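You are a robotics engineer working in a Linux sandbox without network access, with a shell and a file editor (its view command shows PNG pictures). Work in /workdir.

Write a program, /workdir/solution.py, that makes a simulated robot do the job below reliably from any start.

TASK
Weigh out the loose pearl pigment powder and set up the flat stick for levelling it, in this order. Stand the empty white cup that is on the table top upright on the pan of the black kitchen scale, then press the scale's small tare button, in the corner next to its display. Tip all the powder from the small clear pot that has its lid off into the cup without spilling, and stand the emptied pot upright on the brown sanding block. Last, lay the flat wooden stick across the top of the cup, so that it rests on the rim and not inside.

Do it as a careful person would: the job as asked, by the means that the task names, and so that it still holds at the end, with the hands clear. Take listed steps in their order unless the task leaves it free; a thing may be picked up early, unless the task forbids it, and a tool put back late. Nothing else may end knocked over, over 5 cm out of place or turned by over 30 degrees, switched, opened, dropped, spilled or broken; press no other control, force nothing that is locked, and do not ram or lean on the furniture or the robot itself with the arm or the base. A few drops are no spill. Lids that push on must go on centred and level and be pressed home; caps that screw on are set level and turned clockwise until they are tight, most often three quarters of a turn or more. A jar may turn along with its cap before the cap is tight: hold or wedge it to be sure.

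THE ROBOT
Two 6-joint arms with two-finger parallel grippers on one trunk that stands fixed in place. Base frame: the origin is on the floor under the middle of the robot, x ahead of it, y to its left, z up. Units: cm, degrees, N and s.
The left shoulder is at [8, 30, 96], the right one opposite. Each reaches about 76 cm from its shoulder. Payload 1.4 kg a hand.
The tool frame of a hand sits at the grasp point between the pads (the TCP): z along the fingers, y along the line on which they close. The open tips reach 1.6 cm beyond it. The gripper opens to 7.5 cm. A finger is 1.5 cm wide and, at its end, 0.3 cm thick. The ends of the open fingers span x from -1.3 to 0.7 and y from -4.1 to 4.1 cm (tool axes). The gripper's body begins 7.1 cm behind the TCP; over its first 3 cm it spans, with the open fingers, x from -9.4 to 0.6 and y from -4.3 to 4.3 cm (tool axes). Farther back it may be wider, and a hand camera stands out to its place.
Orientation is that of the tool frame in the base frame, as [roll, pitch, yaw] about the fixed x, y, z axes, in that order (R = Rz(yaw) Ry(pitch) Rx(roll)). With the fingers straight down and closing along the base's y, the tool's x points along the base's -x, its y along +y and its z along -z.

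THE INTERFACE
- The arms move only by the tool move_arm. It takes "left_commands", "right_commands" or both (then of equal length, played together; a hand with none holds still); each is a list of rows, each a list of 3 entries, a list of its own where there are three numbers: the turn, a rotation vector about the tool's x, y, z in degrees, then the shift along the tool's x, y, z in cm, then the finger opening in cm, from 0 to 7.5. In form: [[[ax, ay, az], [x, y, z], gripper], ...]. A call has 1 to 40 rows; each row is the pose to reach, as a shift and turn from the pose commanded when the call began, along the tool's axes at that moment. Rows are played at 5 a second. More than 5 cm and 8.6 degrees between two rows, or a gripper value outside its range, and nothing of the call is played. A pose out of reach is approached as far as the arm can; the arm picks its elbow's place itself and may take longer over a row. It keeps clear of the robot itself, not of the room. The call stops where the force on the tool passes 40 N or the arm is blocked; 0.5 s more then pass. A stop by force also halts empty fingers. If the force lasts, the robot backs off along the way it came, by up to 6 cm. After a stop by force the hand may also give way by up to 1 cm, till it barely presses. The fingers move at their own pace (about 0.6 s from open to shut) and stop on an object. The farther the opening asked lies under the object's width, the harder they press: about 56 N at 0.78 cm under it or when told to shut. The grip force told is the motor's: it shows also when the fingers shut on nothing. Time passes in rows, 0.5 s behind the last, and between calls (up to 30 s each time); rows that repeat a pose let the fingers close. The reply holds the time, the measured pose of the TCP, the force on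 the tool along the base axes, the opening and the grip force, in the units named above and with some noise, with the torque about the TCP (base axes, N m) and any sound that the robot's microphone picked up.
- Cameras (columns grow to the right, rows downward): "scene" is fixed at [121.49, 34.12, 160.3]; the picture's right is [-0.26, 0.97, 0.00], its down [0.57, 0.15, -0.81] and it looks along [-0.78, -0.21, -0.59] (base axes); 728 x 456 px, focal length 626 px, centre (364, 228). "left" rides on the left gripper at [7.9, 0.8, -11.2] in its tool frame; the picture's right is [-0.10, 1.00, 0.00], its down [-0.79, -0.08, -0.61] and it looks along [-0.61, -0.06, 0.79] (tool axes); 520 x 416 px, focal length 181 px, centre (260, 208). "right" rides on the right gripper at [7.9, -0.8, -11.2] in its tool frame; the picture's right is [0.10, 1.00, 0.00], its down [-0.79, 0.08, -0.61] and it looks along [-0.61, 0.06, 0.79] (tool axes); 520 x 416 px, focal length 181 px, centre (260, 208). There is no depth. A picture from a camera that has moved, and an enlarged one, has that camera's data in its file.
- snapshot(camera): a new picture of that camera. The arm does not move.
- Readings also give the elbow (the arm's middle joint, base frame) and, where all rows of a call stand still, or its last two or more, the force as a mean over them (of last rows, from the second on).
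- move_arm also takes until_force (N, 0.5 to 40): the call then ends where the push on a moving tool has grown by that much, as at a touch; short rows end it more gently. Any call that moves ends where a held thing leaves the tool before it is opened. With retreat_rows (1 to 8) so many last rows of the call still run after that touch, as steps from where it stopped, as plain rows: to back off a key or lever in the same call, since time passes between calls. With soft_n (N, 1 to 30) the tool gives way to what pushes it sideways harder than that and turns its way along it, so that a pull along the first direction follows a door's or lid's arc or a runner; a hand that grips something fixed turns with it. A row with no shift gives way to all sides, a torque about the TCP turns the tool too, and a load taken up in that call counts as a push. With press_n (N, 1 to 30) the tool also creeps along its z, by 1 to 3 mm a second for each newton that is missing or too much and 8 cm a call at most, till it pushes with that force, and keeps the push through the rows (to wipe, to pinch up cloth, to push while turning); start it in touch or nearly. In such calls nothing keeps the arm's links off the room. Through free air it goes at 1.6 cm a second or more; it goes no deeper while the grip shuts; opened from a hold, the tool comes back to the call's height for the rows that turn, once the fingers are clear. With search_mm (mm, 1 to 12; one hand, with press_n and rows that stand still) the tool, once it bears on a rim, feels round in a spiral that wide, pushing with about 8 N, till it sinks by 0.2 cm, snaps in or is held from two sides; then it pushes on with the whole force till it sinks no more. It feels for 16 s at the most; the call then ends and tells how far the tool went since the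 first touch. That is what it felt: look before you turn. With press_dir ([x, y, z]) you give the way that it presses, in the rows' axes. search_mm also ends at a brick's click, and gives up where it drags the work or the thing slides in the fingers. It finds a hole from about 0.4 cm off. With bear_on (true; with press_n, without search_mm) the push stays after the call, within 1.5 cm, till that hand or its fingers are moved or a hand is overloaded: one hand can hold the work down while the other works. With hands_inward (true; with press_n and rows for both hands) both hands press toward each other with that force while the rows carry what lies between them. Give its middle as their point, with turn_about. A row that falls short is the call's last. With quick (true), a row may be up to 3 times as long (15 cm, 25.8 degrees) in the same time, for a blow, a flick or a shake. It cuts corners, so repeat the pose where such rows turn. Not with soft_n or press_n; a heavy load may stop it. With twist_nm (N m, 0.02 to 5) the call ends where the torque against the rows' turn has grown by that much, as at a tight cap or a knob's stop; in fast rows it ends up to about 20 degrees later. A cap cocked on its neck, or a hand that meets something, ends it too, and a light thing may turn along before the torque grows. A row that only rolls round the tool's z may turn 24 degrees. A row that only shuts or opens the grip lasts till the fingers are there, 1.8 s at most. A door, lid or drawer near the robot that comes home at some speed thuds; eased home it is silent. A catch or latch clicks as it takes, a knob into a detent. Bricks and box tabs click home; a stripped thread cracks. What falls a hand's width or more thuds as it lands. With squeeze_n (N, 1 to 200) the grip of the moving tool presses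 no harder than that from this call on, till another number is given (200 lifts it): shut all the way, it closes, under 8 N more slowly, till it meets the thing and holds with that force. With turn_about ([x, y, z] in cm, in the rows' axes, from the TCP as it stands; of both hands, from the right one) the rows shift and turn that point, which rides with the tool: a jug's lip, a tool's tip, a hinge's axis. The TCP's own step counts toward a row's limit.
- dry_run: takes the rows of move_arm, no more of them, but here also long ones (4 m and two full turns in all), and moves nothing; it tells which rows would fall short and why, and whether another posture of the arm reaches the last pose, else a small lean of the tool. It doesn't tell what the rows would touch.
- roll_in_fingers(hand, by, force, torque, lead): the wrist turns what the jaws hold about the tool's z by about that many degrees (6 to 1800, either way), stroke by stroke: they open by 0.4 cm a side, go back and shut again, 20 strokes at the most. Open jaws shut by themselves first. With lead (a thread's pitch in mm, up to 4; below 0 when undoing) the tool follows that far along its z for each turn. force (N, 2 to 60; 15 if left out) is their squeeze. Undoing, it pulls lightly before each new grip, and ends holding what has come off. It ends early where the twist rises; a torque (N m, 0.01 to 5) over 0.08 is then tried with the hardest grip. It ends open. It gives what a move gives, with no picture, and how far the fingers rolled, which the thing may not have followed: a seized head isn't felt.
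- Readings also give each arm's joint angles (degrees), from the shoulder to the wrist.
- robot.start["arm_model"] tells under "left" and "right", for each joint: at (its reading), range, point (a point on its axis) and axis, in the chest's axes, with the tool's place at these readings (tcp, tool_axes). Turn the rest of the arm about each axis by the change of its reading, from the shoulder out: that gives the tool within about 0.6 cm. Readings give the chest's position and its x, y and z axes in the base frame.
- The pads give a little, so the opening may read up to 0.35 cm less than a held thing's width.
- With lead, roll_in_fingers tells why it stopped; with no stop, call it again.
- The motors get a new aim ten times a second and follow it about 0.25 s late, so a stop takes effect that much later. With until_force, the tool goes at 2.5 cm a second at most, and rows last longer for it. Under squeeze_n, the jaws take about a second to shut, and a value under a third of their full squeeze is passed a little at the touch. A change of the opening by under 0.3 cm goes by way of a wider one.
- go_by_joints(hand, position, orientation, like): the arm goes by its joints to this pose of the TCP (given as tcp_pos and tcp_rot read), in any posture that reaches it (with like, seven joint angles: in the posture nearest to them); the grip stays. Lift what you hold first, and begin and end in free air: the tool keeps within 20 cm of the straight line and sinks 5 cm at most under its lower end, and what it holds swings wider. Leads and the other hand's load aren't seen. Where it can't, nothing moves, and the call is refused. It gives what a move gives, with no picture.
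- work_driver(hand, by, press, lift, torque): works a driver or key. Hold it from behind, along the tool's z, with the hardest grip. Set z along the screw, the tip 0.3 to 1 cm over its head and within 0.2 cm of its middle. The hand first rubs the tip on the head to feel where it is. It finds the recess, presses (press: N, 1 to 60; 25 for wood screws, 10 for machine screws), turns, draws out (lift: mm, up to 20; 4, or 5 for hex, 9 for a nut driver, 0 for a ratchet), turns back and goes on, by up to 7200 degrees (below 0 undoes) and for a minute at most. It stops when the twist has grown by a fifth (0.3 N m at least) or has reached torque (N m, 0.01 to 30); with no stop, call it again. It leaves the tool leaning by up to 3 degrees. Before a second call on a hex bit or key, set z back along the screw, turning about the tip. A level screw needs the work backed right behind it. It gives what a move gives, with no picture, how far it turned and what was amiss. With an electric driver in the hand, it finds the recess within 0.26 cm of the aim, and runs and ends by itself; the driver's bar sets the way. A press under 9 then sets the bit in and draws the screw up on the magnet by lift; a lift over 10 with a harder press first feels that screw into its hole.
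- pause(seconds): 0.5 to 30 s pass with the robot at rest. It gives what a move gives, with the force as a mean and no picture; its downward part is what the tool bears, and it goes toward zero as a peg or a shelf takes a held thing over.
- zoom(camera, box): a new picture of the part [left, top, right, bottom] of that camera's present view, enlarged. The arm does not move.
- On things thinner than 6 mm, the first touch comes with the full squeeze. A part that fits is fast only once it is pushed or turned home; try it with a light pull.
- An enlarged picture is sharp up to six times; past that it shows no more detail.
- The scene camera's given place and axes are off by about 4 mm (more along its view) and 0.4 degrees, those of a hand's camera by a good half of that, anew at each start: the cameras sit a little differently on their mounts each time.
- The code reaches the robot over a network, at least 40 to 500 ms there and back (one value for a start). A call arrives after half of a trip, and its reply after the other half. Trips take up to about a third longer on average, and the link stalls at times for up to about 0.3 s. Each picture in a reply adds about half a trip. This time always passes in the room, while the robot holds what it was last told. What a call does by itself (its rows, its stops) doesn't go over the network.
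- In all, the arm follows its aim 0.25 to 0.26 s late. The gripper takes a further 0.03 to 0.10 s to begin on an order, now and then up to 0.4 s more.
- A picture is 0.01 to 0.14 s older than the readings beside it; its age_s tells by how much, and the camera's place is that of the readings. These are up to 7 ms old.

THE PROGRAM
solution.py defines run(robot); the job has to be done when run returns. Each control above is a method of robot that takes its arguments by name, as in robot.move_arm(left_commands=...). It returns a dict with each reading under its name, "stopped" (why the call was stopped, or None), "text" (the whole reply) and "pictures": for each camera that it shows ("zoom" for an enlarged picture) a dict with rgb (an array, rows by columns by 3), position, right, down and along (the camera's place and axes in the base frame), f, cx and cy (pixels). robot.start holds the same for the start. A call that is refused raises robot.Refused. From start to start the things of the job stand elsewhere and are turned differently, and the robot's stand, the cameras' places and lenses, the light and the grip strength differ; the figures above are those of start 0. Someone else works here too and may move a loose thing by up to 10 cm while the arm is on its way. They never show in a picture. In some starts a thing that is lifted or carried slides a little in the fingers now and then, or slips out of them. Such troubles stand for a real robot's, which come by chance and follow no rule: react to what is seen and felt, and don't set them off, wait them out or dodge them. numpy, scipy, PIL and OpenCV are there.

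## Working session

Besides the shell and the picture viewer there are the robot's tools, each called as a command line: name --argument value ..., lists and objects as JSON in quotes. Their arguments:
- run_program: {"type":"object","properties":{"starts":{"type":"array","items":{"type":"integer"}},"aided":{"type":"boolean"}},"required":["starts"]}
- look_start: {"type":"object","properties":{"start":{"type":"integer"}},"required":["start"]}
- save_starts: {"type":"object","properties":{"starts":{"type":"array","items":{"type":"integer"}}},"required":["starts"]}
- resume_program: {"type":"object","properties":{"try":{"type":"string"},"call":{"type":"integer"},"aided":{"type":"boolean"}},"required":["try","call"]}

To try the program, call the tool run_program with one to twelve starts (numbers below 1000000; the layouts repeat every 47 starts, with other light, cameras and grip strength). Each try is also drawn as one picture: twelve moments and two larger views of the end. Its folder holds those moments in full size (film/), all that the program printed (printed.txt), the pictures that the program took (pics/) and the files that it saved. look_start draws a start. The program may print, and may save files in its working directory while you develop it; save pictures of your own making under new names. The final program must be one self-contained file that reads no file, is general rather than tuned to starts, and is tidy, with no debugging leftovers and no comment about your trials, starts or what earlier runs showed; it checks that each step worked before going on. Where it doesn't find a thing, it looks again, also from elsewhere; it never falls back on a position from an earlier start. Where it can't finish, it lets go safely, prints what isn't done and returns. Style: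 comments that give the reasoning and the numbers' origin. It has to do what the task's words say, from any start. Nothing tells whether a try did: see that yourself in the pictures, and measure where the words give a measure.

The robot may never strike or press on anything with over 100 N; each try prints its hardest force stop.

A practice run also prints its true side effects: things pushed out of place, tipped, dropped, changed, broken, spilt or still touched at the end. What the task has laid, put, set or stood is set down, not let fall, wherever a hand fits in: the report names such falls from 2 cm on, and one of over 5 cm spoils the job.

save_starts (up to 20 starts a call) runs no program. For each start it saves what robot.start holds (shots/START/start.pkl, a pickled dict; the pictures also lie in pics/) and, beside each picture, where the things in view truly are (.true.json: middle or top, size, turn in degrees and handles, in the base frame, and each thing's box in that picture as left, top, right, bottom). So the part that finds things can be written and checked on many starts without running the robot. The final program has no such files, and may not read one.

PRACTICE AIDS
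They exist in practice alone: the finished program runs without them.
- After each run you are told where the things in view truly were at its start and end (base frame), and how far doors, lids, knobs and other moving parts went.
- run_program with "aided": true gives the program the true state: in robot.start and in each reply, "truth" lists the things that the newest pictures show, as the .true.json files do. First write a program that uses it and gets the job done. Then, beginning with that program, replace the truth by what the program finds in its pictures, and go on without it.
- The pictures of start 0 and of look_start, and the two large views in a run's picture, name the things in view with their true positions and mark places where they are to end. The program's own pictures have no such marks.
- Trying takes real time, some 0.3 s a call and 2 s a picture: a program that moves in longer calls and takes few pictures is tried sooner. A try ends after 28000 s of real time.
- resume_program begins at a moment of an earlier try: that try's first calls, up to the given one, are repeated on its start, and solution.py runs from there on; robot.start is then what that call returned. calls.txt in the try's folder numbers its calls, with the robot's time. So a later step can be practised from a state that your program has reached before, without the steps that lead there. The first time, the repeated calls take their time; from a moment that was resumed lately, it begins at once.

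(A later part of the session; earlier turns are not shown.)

```bash
cd /workdir; wc -l dev/parts/*; cat dev/parts/20_arm.py
```

```text
  110 dev/parts/10_geo.py
  215 dev/parts/20_arm.py
  133 dev/parts/25_view.py
  192 dev/parts/30_cal.py
  278 dev/parts/35_things.py
  152 dev/parts/37_eyes.py
  227 dev/parts/40_plan.py
   63 dev/parts/42_pour.py
  521 dev/parts/90_job.py
 1891 total


# -------------------------------------------------------------------------------------------------------- arms

JOINTS = [0, 1, 3, 4, 5, 6]  # of the seven angles in a reading, the third never changes
# Friction keeps each joint about this many degrees behind its command; the loaded shoulder and elbow the most.
SLACK = np.array([0.25, 0.55, 0.45, 0.25, 0.3, 0.3])
MOST_ROWS = 40  # in one call


def hand_balls(gap):
    """The hand as balls (x, y, z, radius) in the tool frame, after the robot's description.

    The fingers are wedges that grow from their tips at z = 1.6 to the body at z = -7.1. Behind them come the
    body, the wrist, and the stalk that carries the camera on the +x side.
    """
    balls = []
    for z, back, thick in [(1.3, -0.6, 0.5), (0.5, -1.2, 0.6), (-0.5, -2.0, 0.9), (-2, -3.2, 1.6),
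                           (-3.8, -5.3, 2.4), (-5.8, -9.2, 3.0)]:
        r = thick / 2
        for x in np.linspace(0.7 - r, back + r, int((0.7 - back) / (1.6 * r + 0.3)) + 1):
            balls += [(x, side * (gap / 2 + r), z, r) for side in (-1, 1)]
    balls += [(x, y, -8.4, 1.7) for x in (-0.9, -4.4, -7.9) for y in (-3, 0, 3)]
    balls += [(-4.4, 0, z, 3.1) for z in (-11, -14, -17)]
    balls += [(x, 0, -12.2, 1.0) for x in (0, 2, 4, 6)]
    balls += [(8.6, y, -12.1, 1.8) for y in (-0.8, 0.8)]
    return np.array(balls)


class Arm:
    """One arm. `q` stands for its six joint readings; poses are true ones, with the calibration applied."""

    def __init__(self, robot, side):
        self.robot, self.side, self.reply = robot, side, robot.start
        self.out = 1 if side == "left" else -1
        self.grip, self.slack = 7.5, np.zeros(6)
        # Set by the calibration: the joints' zero errors, their give under load, and how the arm sits on the
        # trunk and the camera on the hand.
        self.offset, self.sag, self.footing, self.mount = np.zeros(6), np.zeros(6), np.eye(4), np.eye(4)
        self.rise = 0.0  # what is left of the height error, as seen at the place of work
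        model, chest = robot.start["arm_model"][side], np.array(robot.start["chest position"])
        self.low, self.high = np.array(model["range"])[JOINTS].T
        self.zero = np.array(model["at"])[JOINTS]
        self.points = np.array(model["point"])[JOINTS] + chest
        self.axes = np.array(model["axis"])[JOINTS]
        tool = pose(Rotation.from_matrix(np.transpose(model["tool_axes"])).as_matrix(), model["tcp"] + chest)
        # Restate the model for the posture in which all axes lie along the base's; `inverse` builds on that.
        upright = np.array([0, 0, 0, 0, 90.0, 0])
        links = self.links(upright)
        self.tool = links[-1] @ tool
        self.points = np.array([apply(f, [p])[0] for f, p in zip(links, self.points)])
        self.axes = np.round([f[:3, :3] @ a for f, a in zip(links, self.axes)])
        self.zero = upright
        self.base = self.points[0]
        self.wrist = np.array([self.points[5, 0], self.base[1], self.points[4, 2]])

    def links(self, q):
        """How each link has moved from the model's posture."""
        frame, out = np.eye(4), []
        for j, (point, axis) in enumerate(zip(self.points, self.axes)):
            rotation = turn(np.multiply.outer(q[..., j] - self.zero[j], axis))
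            frame = frame @ pose(rotation, point - rotation @ point)
            out.append(frame)
        return out

    def forward(self, q):
        """The tool's pose as the robot reads it."""
        return self.links(q)[-1] @ self.tool

    def inverse(self, frame):
        """(Joint angles for a pose as read, how far the arm is short of its full stretch).

        The first joint swings an upright plane, the next three bend in it (complex numbers here), and the
        last two turn the hand about the wrist point.
        """
        hand = frame @ np.linalg.inv(self.tool)
        wrist = apply(hand, [self.wrist])[..., 0, :] - self.base
        swing = bearing(wrist)
        lean, yaw, roll = Rotation.from_matrix(about(2, -swing) @ hand[..., :3, :3]).as_euler("YXZ").T
        chain = np.diff(np.vstack([self.points[:4], self.wrist]), axis=0)
        foot, upper, fore, last = chain[:, 2] + 1j * chain[:, 0]
        w = wrist[..., 2] + 1j * np.hypot(wrist[..., 0], wrist[..., 1]) - foot - last * np.exp(1j * lean)
        cosine = (abs(w) ** 2 - abs(upper) ** 2 - abs(fore) ** 2) / (2 * abs(upper * fore))
        elbow = np.arccos(np.clip(cosine, -1, 1)) - np.angle(fore / upper)
        shoulder = np.angle(w / (upper + fore * np.exp(1j * elbow)))
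        q = np.degrees(np.stack([np.radians(swing) * self.axes[0, 2], shoulder, elbow, lean - shoulder - elbow,
                                 yaw * self.axes[4, 0], roll * self.axes[5, 2]], -1))
        q[..., 3] = wrap(q[..., 3])
        return q + self.zero, abs(upper) + abs(fore) - abs(w)

    def levers(self, q):
        """The lever of the hand's weight about each joint; a soft joint gives in proportion to it."""
        links = self.links(q)
        centre = apply(links[-1] @ self.tool, [(-4.4, 0, -10)])[..., 0, :]  # middle of the gripper's body
        return np.stack([(np.cross(centre - apply(f, [p])[..., 0, :], -UP) * (f[..., :3, :3] @ a)).sum(-1)
                         for f, p, a in zip(links, self.points, self.axes)], -1)

    def true_pose(self, q):
        return shifted(self.footing @ self.forward(q + self.offset + self.sag * self.levers(q)), self.rise * UP)

    def true_angles(self, frames):
        """As `inverse`, for true poses."""
        return self.inverse(np.linalg.inv(self.footing) @ shifted(frames, -self.rise * UP))

    def readings_for(self, frames):
        q = self.true_angles(frames)[0] - self.offset
        return q - self.sag * self.levers(q)

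    def ease(self, frames):
        """Room left to the reach, in cm. 3 degrees to a joint's end count as 1 cm, after a margin of 2."""
        q, spare = self.true_angles(frames)
        q = q - self.offset
        return np.minimum(spare, (np.minimum(q - self.low, self.high - q).min(-1) - 2) / 3)

    def balls(self, frames, gap):
        """Hand, forearm (8 cm thick) and wrist motors at these tool poses, as (centres, radii)."""
        links = self.footing @ self.links(self.true_angles(frames)[0])
        elbow, knuckle = self.points[2], self.points[3]
        hand = hand_balls(gap)
        parts = [apply(frames, hand[:, :3]),
                 apply(links[2], np.linspace(elbow, knuckle, 5)),
                 apply(links[3], [self.points[4] + (-1.5, 0, 0), self.points[4] + (-0.5, 0, -4.5)])]
        return np.concatenate(parts, -2), np.r_[hand[:, 3], [4.0] * 5, 3.7, 3.7]

    def body(self):
        """The whole arm as it stands, as balls (x, y, z, radius) a little larger than life, to mask it."""
        centres, radii = self.balls(self.now, self.gap)
        elbow, knuckle = centres[-7], centres[-3]
        limbs = np.concatenate([np.linspace(self.base, elbow, 10), np.linspace(elbow, knuckle, 10)])
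        return np.c_[np.concatenate([centres, limbs]), np.r_[radii + 0.35, [5.0] * 20]]

    @property
    def q(self):
        """The angles come rounded to 0.1 degrees, so they are reckoned from the finer reading of the tool."""
        rotation = Rotation.from_euler("xyz", self.reply[self.side + "_tcp_rot"], degrees=True).as_matrix()
        fine = self.inverse(pose(rotation, self.reply[self.side + "_tcp_pos"]))[0]
        rounded = np.array(self.reply[self.side + "_joint angles"])[JOINTS]
        return fine if abs(fine - rounded).max() < 0.3 else rounded

    @property
    def now(self):
        return self.true_pose(self.q)

    @property
    def gap(self):
        return self.reply[self.side + "_finger_gap"]

    def rows(self, joints):
        """The present aim and the poses to command for these joint readings, each led by the friction's slack."""
        here = self.q
        rows = [self.forward(here + self.slack)]
        for goal in joints:
            # Near full stretch a short step of the hand whips the elbow round, which sets a soft arm swinging.
            pace = np.interp(min(here[2], goal[2]), [40, 75], [1.5, 8])
            for q in np.linspace(here, goal, int(abs(goal[2] - here[2]) / pace) + 2)[1:]:
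                self.slack = np.clip(self.slack + q - here, -SLACK, SLACK)
                rows.extend(line(rows[-1], self.forward(q + self.slack), 2.7))  # 8.1 degrees; 8.6 are allowed
                here = q
        return np.array(rows)

    def follow(self, frames):
        return play({self: self.readings_for(np.asarray(frames))})

    def go(self, *goals, step=1.0, within=None):
        """Along straight lines through these poses at `step` cm a row, to `within` cm of the last if given."""
        done = self.follow(np.concatenate([line(a, b, step) for a, b in zip((self.now,) + goals, goals)]))
        return done and (within is None or self.settle(goals[-1], within))

    def settle(self, goal, within):
        """Make up for what the tool has come to rest off its goal; False if stopped.

        Each try adds to the command. Friction swallows under 2 cm in all, so a hand that lags by more is
        bearing on something, and is relieved.
        """
        lags = [(goal - self.now)[:3, 3]]
        while len(lags) <= 3 and np.linalg.norm(lags[-1]) > within:
            note("  settle", -lags[-1], turn_of(np.linalg.inv(goal) @ self.now), self.q, self.reply[self.side + "_wrist_force"])
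            if not self.follow([goal]):
                return False
            lags.append((goal - self.now)[:3, 3])
        note("  settled", -lags[-1], "RELIEVED" * bool(np.linalg.norm(sum(lags)) >= 2))
        return np.linalg.norm(sum(lags)) < 2 or self.go(shifted(self.now, -sum(lags[1:])))

    def fingers(self, opening, rows, squeeze=200, steps=1):
        """Move the fingers in `steps` rows and wait `rows` more for them. A squeeze of 200 N means no limit."""
        openings = list(np.linspace(self.gap, opening, steps + 1)[1:].clip(0, 7.5)) + [opening] * rows
        self.grip = opening
        commands = [[[0, 0, 0], [0, 0, 0], float(g)] for g in openings]
        self.reply = self.robot.move_arm(**{self.side + "_commands": commands}, squeeze_n=squeeze)

    def polar(self, swing, distance, height, pitch, yaw, roll):
        """A tool pose given round the arm's base."""
        place = self.base + distance * heading(swing)
        place[2] = height
        return pose(pointing(swing + yaw, pitch, roll), place)


def play(moves):
    """Play joint readings on one arm or on both; False if the robot stopped short."""
    rows = {arm: arm.rows(joints) for arm, joints in moves.items()}
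    count = max(len(r) for r in rows.values())
    for k in range(1, count, MOST_ROWS):
        commands = {}
        for arm, r in rows.items():
            poses = r[np.minimum(np.arange(k - 1, min(k + MOST_ROWS, count)), len(r) - 1)]
            commands[arm.side + "_commands"] = [[turn_of(s).tolist(), s[:3, 3].tolist(), float(arm.grip)]
                                                for s in np.linalg.inv(poses[0]) @ poses[1:]]
        reply = arm.robot.move_arm(**commands)
        for arm in moves:
            arm.reply = reply
            arm.slack = arm.slack * (not reply["stopped"])  # after a stop the command is the measured pose
        if reply["stopped"]:
            note("stopped", reply["stopped"])
            return False
    return True
```

```bash
cd /workdir; cat dev/probe_settle.py; cat dev/final.sh dev/build.sh
```

```text
import pickle
def nearer(arm, goal, damping, w=0.1):
    q, now = arm.q, arm.now
    def change(f): return np.c_[f[:, :3, 3] - now[:3, 3], w * turn_of(f @ np.linalg.inv(now))]
    J = change(arm.true_pose(q + np.eye(6)))
    return q + np.linalg.solve(J @ J.T + np.diag(np.square(damping)), J @ change(goal[None])[0])
def correct(arm, goal, v):
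    if v == 0: return arm.follow([goal])
    d = {1: [.05, .2, .2, .05, .03, .03], 2: [.05, 1.5, 1.5, .05, .03, .03], 3: [.05, .2, 1.0, .05, .03, .03], 4: [.05, .2, .2, .05, .03, .03]}[v]
    q = nearer(arm, goal, np.array(d))
    n = 1 if v == 4 else 5
    return play({arm: np.linspace(arm.q, q, n + 1)[1:]})
def run(robot):
    arm = Arm(robot, "left"); out = []
    arm.go(shifted(arm.now, (0, 0, max(0, 112 - arm.now[2, 3]))), step=2.5)
    arm.go(arm.polar(0, 45, 122, 40, 0, 0), step=2.5)
    rnd = np.random.default_rng(1)
    for trial, elbow in enumerate([30, 36, 33, 42, 34, 90]):
        swing = rnd.uniform(-25, 5); jitter = rnd.normal(0, 0.22, 3)
        D = np.arange(40, 80, 0.05); G = np.array([arm.polar(swing, d, 110, 58, 0, 0) for d in D])
        goal = G[np.argmin(abs(arm.readings_for(G)[:, 2] - elbow))]
        back = np.r_[-0.4 * heading(swing)[:2], 1]
        for v in range(5):
            arm.go(shifted(goal, 4.5 * back), shifted(goal, 3 * back), shifted(goal, 1.5 * back), step=1.5)
            arm.go(goal, step=0.5)
            E = []
            for g, within in ((goal, 0.2), (shifted(goal, jitter), 0.35)):
                e = [(arm.now - g)[:3, 3] @ about(2, swing)]
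                for k in range(3):
                    if np.linalg.norm(e[-1]) <= within: break
                    correct(arm, g, v); e.append((arm.now - g)[:3, 3] @ about(2, swing))
                arm.reply = robot.pause(seconds=1.0)
                e.append((arm.now - g)[:3, 3] @ about(2, swing)); E.append((np.array(e), np.linalg.norm(turn_of(np.linalg.inv(g) @ arm.now))))
            out.append((elbow, v, E))
    pickle.dump(out, open("settle.pkl", "wb"))
cd /workdir; cat dev/parts/*.py | grep -v '^ *note(' > solution.py; python3 -c "import ast;ast.parse(open('solution.py').read())"; wc -l solution.py; awk 'length>120{print FILENAME": "FNR": "length}' solution.py; python3 -m pyflakes solution.py 2>/dev/null
cd /workdir; cat dev/parts/10_geo.py dev/note.py $(ls dev/parts/*.py | grep -v 10_geo) dev/hooks.py > solution.py; python3 -c "import ast;ast.parse(open('solution.py').read())"
```

```bash
cd /workdir; cat dev/parts/90_job.py
```

```text
# ----------------------------------------------------------------------------------------------------- the job

USES = {"cup": ["cup"], "pot": ["pot", "pot on its side", "pot by its rim"], "stick": ["stick"]}
PARK = np.array([75.0, -25, 95, 70, 90, 0])  # folded and swung outward: off the bench and out of the scene's way
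# Hand poses as (swing, distance, height over the bench, least pitch, yaw, roll), twice as high as the tins. Those
# for the calibration differ in every joint, so that the joints' errors can be told apart, and two are as flat as
# the hand is at work. Those for a search look behind the things from three sides.
CALIBRATING = [(0, 36, 23, 10, 0, 0), (-12, 44, 23, 10, -30, -70), (-10, 60, 23, 10, 0, -85), (-10, 64, 26, 75, 0, -90),
               (-8, 38, 23, 10, -35, 20), (10, 38, 23, 10, 35, -20), (12, 44, 23, 10, 30, 70), (0, 60, 23, 10, 0, 85),
               (0, 58, 26, 75, 0, 90)]
SEARCHING = [(0, 36, 23, 10, 0, 0), (0, 58, 23, 10, 0, 0), (25, 48, 23, 10, 0, 0)]


def regripped(way, hold):
    """The same way back from another hold on the thing."""
    return shifted(hold, (way - way[0])[:, :3, 3])


def slid(old, new, times=1):
    """Whether a hold has changed by so many times more than a thing settles, or seems to, as the fingers shut."""
    change = np.linalg.inv(old[0]) @ new[0]
    return np.linalg.norm(change[:3, 3]) > 1.2 * times or np.linalg.norm(turn_of(change)) > 15 * times


def cup_on_pan(cup, scale, within=3.0):
    """Its foot, 2.9 cm in radius, is wholly on the pan and clear of the display up to 5 cm off the middle."""
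    return np.linalg.norm(cup.foot - scale.at(PAN)) < within


def upside_down_over(pot, cup):
    return pot.frame[2, 2] < np.cos(np.radians(125)) and np.linalg.norm((pot.top - cup.top)[:2]) < 2.5


def rests_on(thing, stand):
    """Upright, with its middle well inside the stand's edges. The block is hardly wider than the pot."""
    room = (stand.size[0] - 3, stand.size[1] - 1.9, 0.5)
    return not thing.lies and (abs((thing.foot - stand.top) @ stand.frame[:3, :3]) < room).all()


def stick_on_rim(stick, cup):
    """Level at the rim's height and so near the middle that both ends stand well out over the rim."""
    return (abs((cup.top - stick.foot) @ stick.frame[:3, :3]) < (2.5, 1.5, 0.5)).all()


class Job:
    def __init__(self, robot):
        self.arms = [Arm(robot, side) for side in ("left", "right")]
        self.eyes = Eyes(robot, self.arms)
        self.things, self.others = self.eyes.things, self.eyes.others
        # What is held, by which arm and how: `way` as last seen, `first_way` as gripped; `home` is where it stood.
        self.name = self.arm = self.grip = self.way = self.first_way = self.home = None
        self.faint = set()  # things that are known to be in place although they show poorly from close by
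        self.zero = None  # the look of the display with nothing on the pan
        self.tipped = self.emptied = False

    # Moving the empty hands. One arm works at a time and the other is parked, so they cannot meet.

    def parked(self, arm):
        return PARK * [arm.out * arm.axes[0, 2], 1, 1, 1, 1, 1]

    def move(self, arm, goal):
        arm.rise = 0.0
        if not play({arm: route(arm, goal, self.others())}):
            raise Trouble("the %s arm was stopped on its way" % arm.side)

    def park(self, arms):
        for arm in arms:
            if abs(arm.q - self.parked(arm)).max() > 10:
                self.move(arm, arm.true_pose(self.parked(arm)))

    def travel(self, arm, goal):
        self.park([other for other in self.arms if other is not arm])
        self.move(arm, goal)

    def wake(self):
        """Before anything is known: lift the hands well over the bench's edge, fold the arms, swing them out."""
        play({arm: arm.readings_for(line(arm.now, shifted(arm.now, max(0.0, BENCH + 11 - arm.now[2, 3]) * UP), 2.5))
              for arm in self.arms})
        folded = {arm: np.r_[arm.q[0], PARK[1:]] for arm in self.arms}
        play({arm: thinned(arm, np.r_[np.linspace(arm.q, q, 30), np.linspace(q, self.parked(arm), 30)])
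              for arm, q in folded.items()})

    # Looking.

    def overhead(self, arm, places):
        """Hand pictures from these places, each with the hand pointing down as far as it may and can."""
        middle = 0.8 * bearing(self.things["scale"].foot - arm.base) if "scale" in self.things else -20 * arm.out
        views = []
        for swing, distance, height, least, yaw, roll in places:
            goals = [arm.polar(middle + swing, distance, BENCH + height, pitch, yaw, roll)
                     for pitch in range(least, 90, 5)]
            for goal in [goal for goal in goals if arm.ease(goal) > 1.2][:1]:
                self.travel(arm, goal)
                views.append(self.eyes.hand_view(arm))
        return views

    def calibrate(self, arm):
        """Take hand pictures until five match the bench: 30 figures for the arm's 24 errors. Returns them all."""
        views, cal = [], self.eyes.cal
        for aside in (0, 15, -15):
            views += self.overhead(arm, [(swing + aside * arm.out, *rest) for swing, *rest in CALIBRATING])
            if cal.count(arm) <= 5:
                cal.glean(views)
            if cal.count(arm) >= 5:
                return views
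        raise Trouble("the %s hand's pictures cannot be matched to the bench" % arm.side)

    def prepare(self):
        """Find the things, calibrate both arms, and check the things with the corrected cameras."""
        self.wake()
        whole = self.eyes.whole()
        self.eyes.chart(whole)
        names = "tin 1", "tin 2", "cup", "scale", "stick", "block", "lid", "pot"  # what hides or carries comes first
        for name in names:
            self.eyes.seek(name, [whole])
        self.eyes.chart(whole)  # once more, now without the things
        views = [view for arm in self.arms for view in self.calibrate(arm)]
        self.park(self.arms)
        for view in views + [whole]:
            view.frame = view.correct(view.given)
        for name, thing in list(self.things.items()):
            self.eyes.seek(name, [whole], thing.foot, 3)
            if not self.eyes.confirmed(name, views):
                del self.things[name]
        for name in names:
            if name not in self.things and name != "lid" and not self.eyes.seek(name, views[::3] + [whole]):
                if name.startswith("tin"):
                    self.hunt(name)
                else:
                    self.find(name)
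        self.zero = self.eyes.display()

    def hunt(self, name):
        """Search the whole bench with the scene camera, then with both hands' cameras as well; True if found."""
        views = [self.eyes.whole()]
        if self.eyes.seek(name, views, least=SURE, fallen=self.emptied):  # one view is too little to call a spill
            return True
        for arm in self.arms:
            views += self.overhead(arm, [(arm.out * swing, *rest) for swing, *rest in SEARCHING])
        self.park(self.arms)
        # A chance fit does not hold in all views. At last do without the scene, whose colours may be burnt out.
        return any(self.eyes.seek(name, some, least=SURE / 3, fallen=True) for some in (views, views[1:]))

    def find(self, name):
        """With the arms out of the way, look where the thing was, and then everywhere."""
        self.park(self.arms)
        if name in self.things and self.eyes.look(name, self.eyes.views(self.things[name].top)):
            return
        if not self.hunt(name):
            raise Trouble("the %s is nowhere to be seen" % name)

    def see(self, name, arm=None):
        if not self.eyes.look(name, self.eyes.views(self.things[name].top, arm, learn=False)):
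            self.find(name)
        return self.things[name]

    def still_there(self, name, views):
        """True: a thing is so near its old place that the plan holds; False: it is elsewhere; None: missing."""
        old = self.things[name]
        if self.eyes.look(name, views) is False and name not in self.faint:
            return None
        return bool(self.things[name].shift_from(old) < 1.5)

    def find_missing(self, name):
        """If a thing that did not show from close by has not moved, only the close view was poor."""
        old = self.things[name]
        self.find(name)
        if self.things[name].shift_from(old) < 1:
            self.faint.add(name)

    # Taking, carrying and setting down.

    def take(self, name, uses, then):
        """Pick a thing up. It is looked at from the stand-off, and again with the fingers round it."""
        for _ in range(7):
            arm, self.things[name], grip, way = plan_take(self.arms, self.things[name], uses, self.others(name), then)
            if abs(arm.gap - grip.opening) > 0.3:
                arm.fingers(grip.opening, 2)
            self.travel(arm, self.things[name].frame @ way[-1])
            there = self.still_there(name, self.eyes.views(self.things[name].top, arm))
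            if there:
                arm.go(*(self.things[name].frame @ way[:0:-1]))
                arm.go(self.things[name].frame @ way[0], step=0.5, within=0.2)
                there = self.still_there(name, self.eyes.views(self.things[name].top, arm, learn=False))
                if there and arm.settle(self.things[name].frame @ way[0], 0.35) and self.lift(arm, name, grip, way):
                    self.faint.discard(name)
                    return
                self.withdraw(arm, grip, way)
                self.see(name, arm)
            elif there is None:
                self.find_missing(name)
        raise Trouble("the %s could not be picked up" % name)

    def lift(self, arm, name, grip, way):
        """Shut the fingers and lift by 2.5 cm; True if the thing came along. One that slides is not carried on."""
        thing = self.things[name]
        arm.fingers(0, 5, grip.squeeze, 3)
        note("gap", arm.gap)
        if not grip.holds(arm.gap):
            return False
        self.arm, self.name, self.grip = arm, name, grip
        stands = [t.top for t in self.others(name) if t.kind == "tin" and t.distance(thing.foot) < 0.5]
        self.home = stands[0] if stands else np.r_[thing.foot[:2], level_under(thing, self.others(name))]
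        self.way = self.first_way = regripped(way, np.linalg.inv(thing.frame) @ arm.now)
        self.carry(line(arm.now, drawn_in(arm, shifted(arm.now, 2.5 * UP)), 0.6))
        views = self.eyes.views(thing.top, arm, learn=False)
        in_hand = self.feel(views)
        too_thin = grip.holds(0)  # for the finger gap to tell that it was left behind
        if too_thin and likeness(thing.kind, thing.frame[None], views)[0][0] > max(ENOUGH[thing.kind], in_hand):
            note("left behind")
            self.name, self.things[name] = None, thing
            arm.go(thing.frame @ way[0], step=0.6)
            return False
        if slid(self.first_way, self.way, 2 if name == "cup" else 1):  # a pinch draws the cup's rim in and tilts it
            raise Hindered()
        return True

    def feel(self, views):
        """Update the pose of the held thing and the hold on it; returns how well it shows."""
        expected = Thing(self.name, self.arm.now @ np.linalg.inv(self.way[0]), -1)
        thing = self.eyes.in_hand(self.name, expected.frame, self.arm.now, views) or expected
        self.things[self.name] = thing
        self.way = regripped(self.way, np.linalg.inv(thing.frame) @ self.arm.now)
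        return thing.score

    def carry(self, poses):
        done = self.arm.follow(poses)
        self.things[self.name] = Thing(self.name, self.arm.now @ np.linalg.inv(self.way[0]))
        if "left the tool" in self.arm.reply["text"] or not self.grip.holds(self.arm.gap):
            raise Lost()
        if not done:
            raise Hindered()

    def arrived(self, target):
        """Look at the goal of a carry and at the held thing; True if the goal is where it was thought to be."""
        views = self.eyes.views((self.things[target].top + self.things[self.name].top) / 2, self.arm, radius=18)
        there = target == self.name or self.still_there(target, views)
        if there is None:
            raise Hindered(target)
        self.feel(views)
        if target == "cup" and not there and not cup_on_pan(self.things["cup"], self.things["scale"]):
            raise Hindered()  # it has to go back on the pan first
        return there

    def withdraw(self, arm, grip, way):
        """Open gently and go back the way the hand came to a thing."""
        if arm.grip != grip.opening:
            arm.fingers(grip.opening, 2, steps=4)
        arm.go(*(arm.now @ np.linalg.inv(way[0]) @ way[1:]), step=0.8)

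    def plan_release(self, spot):
        """(Carry, tool poses from the release back, the thing as it will stand).

        If it has swivelled so that the hand cannot set it down level, it is set down at the slant that the hand
        had when it took it, if need be from a little higher, but always from under 2 cm.
        """
        unswivelled = regripped(self.first_way, pose(self.first_way[0, :3, :3], self.way[0, :3, 3]))
        for way, rise in ((self.way, 0), (unswivelled, 0), (unswivelled, 0.7), (unswivelled, 1.4)):
            thing = Thing(self.name, self.arm.now @ np.linalg.inv(way[0]))
            _, carry, release = plan_put(self.arm, thing, self.grip, way, spot + rise * UP, self.others(self.name))
            if carry is not None:
                note("release", way is unswivelled, rise)
                return carry, release, Thing(self.name, pose((release[0] @ np.linalg.inv(way[0]))[:3, :3], spot))
        raise Hindered()

    def lowered(self, level, target):
        """Break a long way down with a second look, at a height that clears the block even if it has been moved."""
        by = self.things[self.name].foot[2] - level - (SIZES["block"][2] + 0.5)
        if by < 4:
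            return True
        self.carry(line(self.arm.now, shifted(self.arm.now, -by * UP)))
        return self.arrived(target)

    def put(self, spot, target):
        """Stand the held thing on `spot()`, a place that moves with the thing named `target`."""
        arm, name = self.arm, self.name
        for _ in range(4):
            self.carry(self.plan_release(spot())[0])
            if self.arrived(target) and self.lowered(spot()[2], target):
                break
        else:
            raise Hindered()
        carry, release, thing = self.plan_release(spot())
        # Aim 2 mm high: to let a thing down by that much is gentler than to press it on its stand.
        goal, above = (shifted(release[0], height * UP) for height in (0.2, 1.4))
        if np.linalg.norm(turn_of(np.linalg.inv(goal) @ arm.now)) > 15:
            self.carry(carry)
        self.carry(line(arm.now, above))
        arm.settle(above, 0.4)
        arm.go(goal, step=0.35, within=0.3)
        self.name, self.things[name] = None, thing
        self.withdraw(arm, self.grip, release)

    def put_back(self):
        """Stand the held thing about where it stood; on the bench rather nearer, where it is easier to take again."""
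        inward = -heading(bearing(self.home - self.arm.base))
        for nearer in (4, 2, 0) if self.home[2] < BENCH + 1 else (0, 1.5):
            try:
                return self.put(lambda: self.home + nearer * inward, self.name)
            except Hindered:
                pass
        raise Trouble("the %s cannot be put back" % self.name)

    def recover(self):
        """After a thing has slipped out: open, draw back and find it again."""
        name, self.name = self.name, None
        note("LOST", name, self.arm.reply["stopped"], self.arm.gap)
        self.withdraw(self.arm, self.grip, self.way)
        del self.things[name]
        self.park(self.arms)
        if not self.hunt(name):
            raise Trouble("the %s slipped out of the fingers and was not found in a pose to be picked up from" % name)
        if self.things[name].lies and not self.emptied:
            raise Trouble("the pot slipped out of the fingers and fell over with the powder in it")

    def attempt(self, step, complaint):
        """Repeat a step that takes a thing and stands it down, until it reports that it has worked."""
        for _ in range(5):
            try:
                try:
                    if step():
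                        return
                except Hindered as missing:
                    note("HINDERED", missing.args)
                    self.put_back()
                    for name in missing.args:
                        self.find_missing(name)
            except Lost:
                self.recover()
        raise Trouble(complaint)

    def bring(self, name, target, point, done):
        """Move a thing to a point of another one, until a look at it shows `done(thing, target)`."""
        def spot():
            return self.things[target].at(point)

        def then(arm, thing, grip, way):
            return plan_put(arm, thing, grip, way, spot(), self.others(name))[0]

        def step():
            if target == "cup":
                self.restore_cup()
            if target == "block" and self.things[name].lies:
                self.onto_tin(name)
            self.take(name, USES[name], then)
            self.put(spot, target)
            return done(self.see(name, self.arm), self.things[target])

        self.attempt(step, "the %s does not stay on the %s" % (name, target))

    def onto_tin(self, name):
        """Set the pot or the stick on a free tin, away from the cup. Up there a level hand has room for its camera."""
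        other = self.things["stick" if name == "pot" else "pot"]
        tins = [(tin.distance(self.things["cup"].top), key) for key, tin in self.things.items()
                if tin.kind == "tin" and tin.distance(other.foot) > 2]
        if not tins:
            raise Trouble("there is nothing high to set the %s on" % name)
        self.bring(name, max(tins)[1], SIZES["tin"][2] * UP, rests_on)

    # The steps.

    def place_cup(self):
        self.bring("cup", "scale", PAN, lambda cup, scale: cup_on_pan(cup, scale, 2.0))

    def restore_cup(self):
        """Stand the cup on the pan again if it or the scale has been moved; True if that was needed."""
        cup = self.things["cup"]
        if cup_on_pan(cup, self.things["scale"]) or cup_on_pan(cup, self.see("scale")):
            return False
        if cup.distance(self.things["stick"].foot) < 1:
            self.onto_tin("stick")
        self.place_cup()
        return True

    def tare(self):
        """Press again if the display is not as it was with the pan empty: a jolt can be tared along with the cup."""
        for _ in range(3):
            self.press()
            self.park(self.arms)
            if self.eyes.reads_like(self.zero):
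                return
        print("The tare button has clicked, but the display could not be seen to read zero.")

    def press(self):
        """Press until the button clicks. It travels 2 mm; the rest of the depth makes the soft arm bear on it."""
        for depth in (0.6, 0.8, 1.0, 1.2, 1.2):
            self.restore_cup()
            button = self.things["scale"].at(BUTTON)
            arm, way = plan_press(self.arms, button, self.others("scale"))
            if arm.grip:
                arm.fingers(0, 4, 10)
            self.travel(arm, way[-1])
            views = self.eyes.views(self.things["scale"].top, arm)
            there = {name: self.still_there(name, views) for name in ("scale", "cup")}
            for name in there:
                if there[name] is None:
                    self.find_missing(name)
            if not all(there.values()):
                continue
            way = shifted(way, self.things["scale"].at(BUTTON) - button)
            arm.go(way[1], step=0.8, within=0.2)
            arm.go(shifted(way[0], -depth * UP), step=0.3)
            heard = arm.reply["text"]
            note("pressed", (arm.now - way[0])[:3, 3], "click" in heard)
            arm.go(way[-1])
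            if "click" in heard + arm.reply["text"]:
                return
        raise Trouble("the tare button gave no click")

    def plan_tipping(self, arm, pot, grip, way):
        """(Cost, carry to the cup, poses of the pour)."""
        cost, poses = plan_pour(arm, way[0], self.things["cup"], self.others("pot"))
        if poses is None:
            return cost, None, None
        beside_cup = shifted(poses[0] @ np.linalg.inv(way[0]), -1.8 * UP)  # a carry ends 1.8 cm or more over its goal
        more, carry = plan_carry(arm, pot, grip, way[0], beside_cup, self.others("pot"))
        return cost + more, carry, poses

    def ready_to_tip(self):
        """(Carry, poses of the pour) for the pot as it is held now. A changed hold is renewed, not poured with."""
        _, carry, poses = self.plan_tipping(self.arm, self.things["pot"], self.grip, self.way)
        if carry is None or slid(self.first_way, self.way):
            raise Hindered()
        return carry, poses

    def tip(self):
        """Take the pot, turn it upside down over the cup and stand it back; True if it is empty."""
        if self.restore_cup() and not self.tipped:
            self.tare()
        if self.things["pot"].foot[2] < BENCH + 8:
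            self.onto_tin("pot")
        self.take("pot", ["pour"], lambda *plan: self.plan_tipping(*plan)[0])
        for _ in range(4):
            self.carry(self.ready_to_tip()[0])
            if self.arrived("cup"):
                break
        else:
            raise Hindered()
        poses = self.ready_to_tip()[1]
        self.tipped = True
        # From 70 degrees on at a third of the pace, so that the powder trickles; then rock out what clings.
        slowly = [blend(a, b, 3) for a, b in zip(poses[7:], poses[8:])]
        self.carry(np.concatenate([line(self.arm.now, poses[0]), poses[1:8]] + slowly))
        self.carry(poses[[-2, -3, -2, -1, -1] * 2])
        self.emptied, before = upside_down_over(self.things["pot"], self.things["cup"]), self.way
        note("tipped", len(poses) * 10 - 10, (self.arm.now - poses[-1])[:3, 3], self.emptied)
        self.carry(poses[::-1])
        # The pot was where the readings put it only if it still sits in the fingers as it did.
        self.arrived("pot")
        self.emptied = self.emptied and not slid(before, self.way)
        self.put_back()
        self.see("pot", self.arm)
        return self.emptied

    def pour(self):
        self.attempt(lambda: self.emptied or self.tip(), "the pot could not be emptied")

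    def place_pot(self):
        self.bring("pot", "block", SIZES["block"][2] * UP, rests_on)

    def place_stick(self):
        self.bring("stick", "cup", SIZES["cup"][2] * UP, stick_on_rim)

    def finish(self):
        """With the hands clear, look once more at what was set down, and put right what has not held.

        The scale and the block are mostly covered by now, and cannot have moved without what they carry.
        """
        names = "scale", "cup", "block", "pot", "stick"
        for _ in range(3):
            self.park(self.arms)
            if not all(self.still_there(name, self.eyes.views(self.things[name].top)) for name in USES):
                for name in names:
                    self.see(name)
            scale, cup, block, pot, stick = (self.things[name] for name in names)
            if not rests_on(pot, block):
                self.place_pot()
            elif not (stick_on_rim(stick, cup) and cup_on_pan(cup, scale, 4.0)):
                self.place_stick()
            else:
                return
        raise Trouble("the things do not stay as they were set")

    def give_up(self):
        """Set down whatever is held, where it came from or else right below, and clear the hands."""
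        try:
            if self.name:
                self.put_back()
        except Trouble:
            thing = self.things[self.name]
            height = apply(thing.frame, thing.solid())[:, 2].min() - level_under(thing, self.others(self.name))
            self.arm.go(shifted(self.arm.now, (0.2 - height) * UP), step=0.5)
            self.withdraw(self.arm, self.grip, self.way)
        except Lost:
            self.withdraw(self.arm, self.grip, self.way)
        self.park(self.arms)


def run(robot):
    job = Job(robot)
    steps = [("finding the things", job.prepare),
             ("standing the cup on the scale", job.place_cup),
             ("pressing tare", job.tare),
             ("tipping the powder into the cup", job.pour),
             ("standing the pot on the block", job.place_pot),
             ("laying the stick across the cup", job.place_stick),
             ("the last check", job.finish)]
    for k, (_, step) in enumerate(steps):
        try:
            step()
        except (Trouble, robot.Refused) as reason:
            print("Stopped: %s. Not done: %s." % (reason, ", ".join(what for what, _ in steps[k:])))
            note(traceback.format_exc())
            try:
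                job.give_up()
            except (Trouble, robot.Refused) as reason:
                print("The hands could not be cleared: %s." % reason)
            return
    print("Done: the powder is in the tared cup, the pot is on the block and the stick lies across the rim.")
```

```bash
cd /workdir; cat dev/parts/10_geo.py; cat dev/t65.py; python3 dev/t65.py 061
```

```text
"""Weigh out the pigment: cup on the scale, tare, pour, pot on the block, stick across the cup.

Arm          models each arm, so that poses can be tried out before anything moves.
Calibration  corrects the arms' readings and the cameras' places from the paint spots on the bench.
Eyes         finds things by laying their outlines and colours over the pictures.
plan_...     choose the arm, the grip and the way that are in reach and clear of everything.
Job          does the steps, looks before and after each, and repeats one that has not held.

Units are cm, degrees and N. A pose is a 4 x 4 matrix, in the base frame unless said otherwise.
"""

import cv2
import numpy as np
from scipy.optimize import least_squares
from scipy.spatial.distance import cdist
from scipy.spatial.transform import Rotation

BENCH = 90.0  # height of the bench top
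FAR = 87.0  # the strip of bench beyond this x is cluttered with tools, so it counts as a wall
UP = np.array([0.0, 0.0, 1.0])


class Trouble(Exception):
    """A step cannot be finished."""


class Lost(Exception):
    """The thing is no longer in the fingers."""


class Hindered(Exception):
    """The thing is still held, but its step has to begin again. The arguments name what is missing."""


# ---------------------------------------------------------------------------------------------------- geometry
# Most of these take whole arrays of angles or poses, so that thousands of candidates are rated at once.


def turn(vector):
    """Rotation matrices of rotation vectors."""
    vector = np.asarray(vector, float)
    flat = Rotation.from_rotvec(vector.reshape(-1, 3), degrees=True).as_matrix()
    return flat.reshape(vector.shape + (3,))


def about(axis, angle):
    """Rotation matrices about the coordinate axis 0, 1 or 2."""
    return turn(np.multiply.outer(angle, np.eye(3)[axis]))


def turn_of(matrix):
    """Rotation vectors of rotation matrices or poses."""
    return Rotation.from_matrix(matrix[..., :3, :3]).as_rotvec(degrees=True)


def pose(rotation=np.eye(3), place=(0, 0, 0)):
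    place = np.asarray(place, float)
    out = np.zeros(np.broadcast_shapes(rotation.shape[:-2], place.shape[:-1]) + (4, 4))
    out[..., :3, :3], out[..., :3, 3], out[..., 3, 3] = rotation, place, 1
    return out


def shifted(frame, by):
    return pose(place=by) @ frame


def nudge(x):
    """The pose made of a small turn x[:3] and a shift x[3:6]."""
    return pose(turn(x[:3]), x[3:6])


def apply(frame, points):
    """Points (m, 3) of a frame, or of many frames, in the outer axes."""
    return np.asarray(points, float) @ np.swapaxes(frame[..., :3, :3], -1, -2) + frame[..., None, :3, 3]


def heading(angle):
    """The level unit vector at this angle from x."""
    angle = np.radians(angle)
    return np.stack([np.cos(angle), np.sin(angle), 0 * angle], -1)


def bearing(vector):
    return np.degrees(np.arctan2(vector[..., 1], vector[..., 0]))


def wrap(angle):
    return (angle + 180) % 360 - 180


def grid(*axes):
    """All combinations of these values, one a row."""
    return np.stack(np.meshgrid(*axes, indexing="ij"), -1).reshape(-1, len(axes)).astype(float)


def pointing(yaw, pitch, roll=0.0):
    """Tool axes with the fingers `pitch` degrees from straight down, towards `yaw`."""
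    return about(2, yaw) @ about(1, 180 - pitch) @ about(2, roll)


def blend(a, b, n):
    """n poses along the straight line from a (left out) to b."""
    t = np.arange(1, n + 1)[:, None] / n
    return pose(a[:3, :3] @ turn(t * turn_of(np.linalg.inv(a) @ b)), a[:3, 3] + t * (b - a)[:3, 3])


def line(a, b, step=1.0):
    """The straight way from a to b in steps of `step` cm, or three times as many degrees."""
    size = max(np.linalg.norm((b - a)[:3, 3]), np.linalg.norm(turn_of(np.linalg.inv(a) @ b)) / 3)
    return blend(a, b, int(size / step) + 1)
import pickle,glob,sys,numpy as np
np.set_printoptions(linewidth=220,precision=2,suppress=True)
R=[(d[-13:-11],)+o for d in sorted(glob.glob(f'/workdir/runs/{sys.argv[1]}_*/settle.pkl')) for o in pickle.load(open(d,'rb'))]
for far in (True,False):
  for v in sorted(set(r[2] for r in R)):
    S=[r for r in R if r[2]==v and (r[1]<60)==far]
    for ph in (0,1):
        E=[r[3][ph][0] for r in S]; fin=np.array([e[-1] for e in E]); first=np.array([e[0] for e in E])
        print('far' if far else 'mid','v',v,'phase',ph,'first mean',first.mean(0),'rms',np.sqrt((first**2).mean(0)),'final rms',np.sqrt((fin**2).mean(0)),'max',abs(fin).max(0),'lowest z %.2f'%min(e[:,2].min() for e in E),'n %.1f'%np.mean([len(e)-2 for e in E]),'drift %.2f'%max(np.linalg.norm(e[-1]-e[-2]) for e in E),'turn %.1f'%max(r[3][ph][1] for r in S))
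if len(sys.argv)>2:
    for r in R:
        if r[2]==int(sys.argv[2]): print(r[0],r[1],[e[:,2] for e,_ in r[3]])
far v 0 phase 0 first mean [-0.03  0.03 -0.02] rms [0.16 0.1  0.66] final rms [2.53 0.74 4.21] max [11.3   3.29 18.75] lowest z -18.75 n 2.2 drift 5.20 turn 83.8
far v 0 phase 1 first mean [-0.63  0.23 -0.87] rms [2.57 0.73 4.14] final rms [0.09 0.12 0.39] max [0.22 0.29 1.28] lowest z -19.51 n 0.9 drift 1.01 turn 1.4
far v 1 phase 0 first mean [-0.06  0.02  0.11] rms [0.14 0.07 0.62] final rms [0.07 0.05 0.28] max [0.16 0.1  0.96] lowest z -1.32 n 1.8 drift 0.08 turn 1.2
far v 1 phase 1 first mean [-0.07  0.05  0.02] rms [0.11 0.13 0.34] final rms [0.09 0.11 0.2 ] max [0.16 0.25 0.41] lowest z -0.58 n 0.4 drift 0.62 turn 1.2
far v 2 phase 0 first mean [-0.02 -0.02  0.21] rms [0.15 0.08 0.66] final rms [0.16 0.07 0.26] max [0.33 0.15 0.78] lowest z -1.11 n 1.7 drift 0.30 turn 1.5
far v 2 phase 1 first mean [-0.06  0.06 -0.08] rms [0.15 0.15 0.32] final rms [0.14 0.14 0.23] max [0.29 0.29 0.47] lowest z -0.90 n 0.6 drift 0.18 turn 0.8
far v 3 phase 0 first mean [-0.09  0.01  0.44] rms [0.15 0.08 0.75] final rms [0.09 0.08 0.33] max [0.15 0.17 1.02] lowest z -2.21 n 1.8 drift 0.15 turn 1.6
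far v 3 phase 1 first mean [-0.07  0.03 -0.05] rms [0.14 0.13 0.42] final rms [0.13 0.1  0.29] max [0.31 0.27 1.04] lowest z -1.14 n 0.5 drift 0.21 turn 1.4
far v 4 phase 0 first mean [-0.05 -0.02  0.3 ] rms [0.15 0.07 0.74] final rms [0.09 0.08 0.37] max [0.28 0.15 1.08] lowest z -1.44 n 1.8 drift 0.14 turn 1.0
far v 4 phase 1 first mean [-0.07  0.08 -0.  ] rms [0.14 0.14 0.42] final rms [0.09 0.13 0.18] max [0.16 0.24 0.34] lowest z -0.78 n 0.4 drift 0.18 turn 0.8
mid v 0 phase 0 first mean [ 0.08 -0.07 -0.35] rms [0.13 0.07 0.35] final rms [0.1  0.03 0.3 ] max [0.17 0.04 0.59] lowest z -0.43 n 2.5 drift 0.12 turn 0.6
mid v 0 phase 1 first mean [ 0.07 -0.27 -0.09] rms [0.12 0.27 0.28] final rms [0.08 0.14 0.24] max [0.09 0.24 0.31] lowest z -0.28 n 0.8 drift 0.13 turn 0.5
mid v 1 phase 0 first mean [ 0.09 -0.04 -0.41] rms [0.1  0.06 0.41] final rms [0.08 0.03 0.18] max [0.11 0.05 0.33] lowest z -0.43 n 2.2 drift 0.02 turn 0.6
mid v 1 phase 1 first mean [ 0.06 -0.28 -0.15] rms [0.1  0.28 0.22] final rms [0.05 0.16 0.17] max [0.07 0.25 0.21] lowest z -0.32 n 0.8 drift 0.10 turn 0.4
mid v 2 phase 0 first mean [ 0.12 -0.02 -0.32] rms [0.13 0.11 0.33] final rms [0.28 0.07 0.28] max [0.38 0.13 0.4 ] lowest z -0.43 n 3.0 drift 0.07 turn 0.6
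mid v 2 phase 1 first mean [ 0.34 -0.24 -0.49] rms [0.35 0.25 0.5 ] final rms [0.21 0.02 0.18] max [0.26 0.04 0.26] lowest z -0.62 n 3.0 drift 0.08 turn 0.4
mid v 3 phase 0 first mean [ 0.04  0.02 -0.26] rms [0.09 0.06 0.3 ] final rms [0.05 0.07 0.14] max [0.08 0.12 0.18] lowest z -0.47 n 2.0 drift 0.02 turn 0.5
mid v 3 phase 1 first mean [ 0.06 -0.32 -0.2 ] rms [0.08 0.33 0.24] final rms [0.1  0.2  0.15] max [0.17 0.32 0.24] lowest z -0.40 n 0.8 drift 0.01 turn 0.6
mid v 4 phase 0 first mean [ 0.1   0.02 -0.35] rms [0.16 0.11 0.37] final rms [0.07 0.05 0.2 ] max [0.08 0.07 0.34] lowest z -0.51 n 2.2 drift 0.04 turn 0.2
mid v 4 phase 1 first mean [ 0.09 -0.29 -0.14] rms [0.11 0.29 0.23] final rms [0.03 0.19 0.11] max [0.04 0.32 0.14] lowest z -0.39 n 1.0 drift 0.02 turn 0.4
```

```bash
cd /workdir; python3 dev/t65.py 061 1 | tail -26; grep -l RELIEVED runs/*/log.txt | wc -l; grep -h -B3 RELIEVED runs/05[0-9]*/log.txt runs/060*/log.txt | cut -c1-170 | tail -40
```

```text
mid v 4 phase 0 first mean [ 0.1   0.02 -0.35] rms [0.16 0.11 0.37] final rms [0.07 0.05 0.2 ] max [0.08 0.07 0.34] lowest z -0.51 n 2.2 drift 0.04 turn 0.2
mid v 4 phase 1 first mean [ 0.09 -0.29 -0.14] rms [0.11 0.29 0.23] final rms [0.03 0.19 0.11] max [0.04 0.32 0.14] lowest z -0.39 n 1.0 drift 0.02 turn 0.4
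48 30 [array([-1.32,  0.53,  0.01,  0.09,  0.1 ]), array([ 0.39, -0.16, -0.41])]
48 36 [array([ 0.27, -0.21,  0.36, -0.11, -0.14]), array([-0.26, -0.06, -0.05])]
48 33 [array([0.71, 0.14, 0.12]), array([-0.  , -0.01])]
48 42 [array([0.16, 0.15]), array([0.02, 0.02])]
48 34 [array([0.09, 0.07]), array([0.13, 0.13])]
48 90 [array([-0.43, -0.29, -0.1 , -0.1 ]), array([-0.32,  0.2 ,  0.21])]
70 30 [array([-0.97,  0.14, -0.15,  0.28,  0.28]), array([ 0.57, -0.36,  0.23, -0.39])]
70 36 [array([ 0.81,  0.36, -0.8 , -0.31, -0.31]), array([-0.44,  0.17,  0.18])]
70 33 [array([ 1.23, -0.06, -0.12]), array([-0.24, -0.25])]
70 42 [array([-0.85,  0.04, -0.45,  0.14,  0.17]), array([0.04, 0.05])]
70 34 [array([ 0.05, -0.02]), array([0.04, 0.04])]
70 90 [array([-0.4 , -0.38,  0.04,  0.06]), array([-0.16,  0.18,  0.2 ])]
88 30 [array([ 0.7 , -0.64,  0.84, -0.53, -0.53]), array([-0.24, -0.24])]
88 36 [array([-0.11, -0.12]), array([-0.25, -0.25])]
88 33 [array([ 0.31, -0.03, -0.07]), array([-0.19, -0.16])]
88 42 [array([-0.08, -0.08]), array([-0.21, -0.21])]
88 34 [array([ 0.17, -0.29, -0.19,  1.03,  0.96]), array([1.02, 0.16, 0.13])]
88 90 [array([-0.41, -0.36, -0.03, -0.01]), array([-0.23,  0.04,  0.13])]
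89 30 [array([0.46, 0.14, 0.07]), array([ 0.36, -0.58, -0.22, -0.25])]
89 36 [array([ 0.33, -0.37, -0.2 ,  0.04,  0.05]), array([-0.08, -0.09])]
89 33 [array([-0.48,  0.97, -0.71,  0.22,  0.2 ]), array([0.08, 0.08])]
89 42 [array([ 0.21, -0.15, -0.15]), array([-0.28, -0.28])]
89 34 [array([ 0.53, -0.58, -0.48, -0.01, -0.02]), array([0.04, 0.05])]
89 90 [array([-0.39, -0.36, -0.3 ,  0.31,  0.33]), array([0.11, 0.13])]
5
  settle [ 0.12 -0.13  0.78] [ 0.26 -1.28  0.23] [13.3 66.7 30.6 10.8 91.7 10.8] [9.6, -2.0, 2.1]
  settle [0.12 0.11 0.58] [ 0.13 -1.    0.19] [13.1 66.6 31.  10.8 91.6 10.8] [-3.4, -0.1, 0.8]
  settle [ 0.12 -0.01  0.44] [-0.03 -0.52 -0.38] [13.2 67.5 29.1 12.3 91.8 11.4] [5.6, -1.3, 3.2]
  settled [ 0.05 -0.04  0.25] RELIEVED
```

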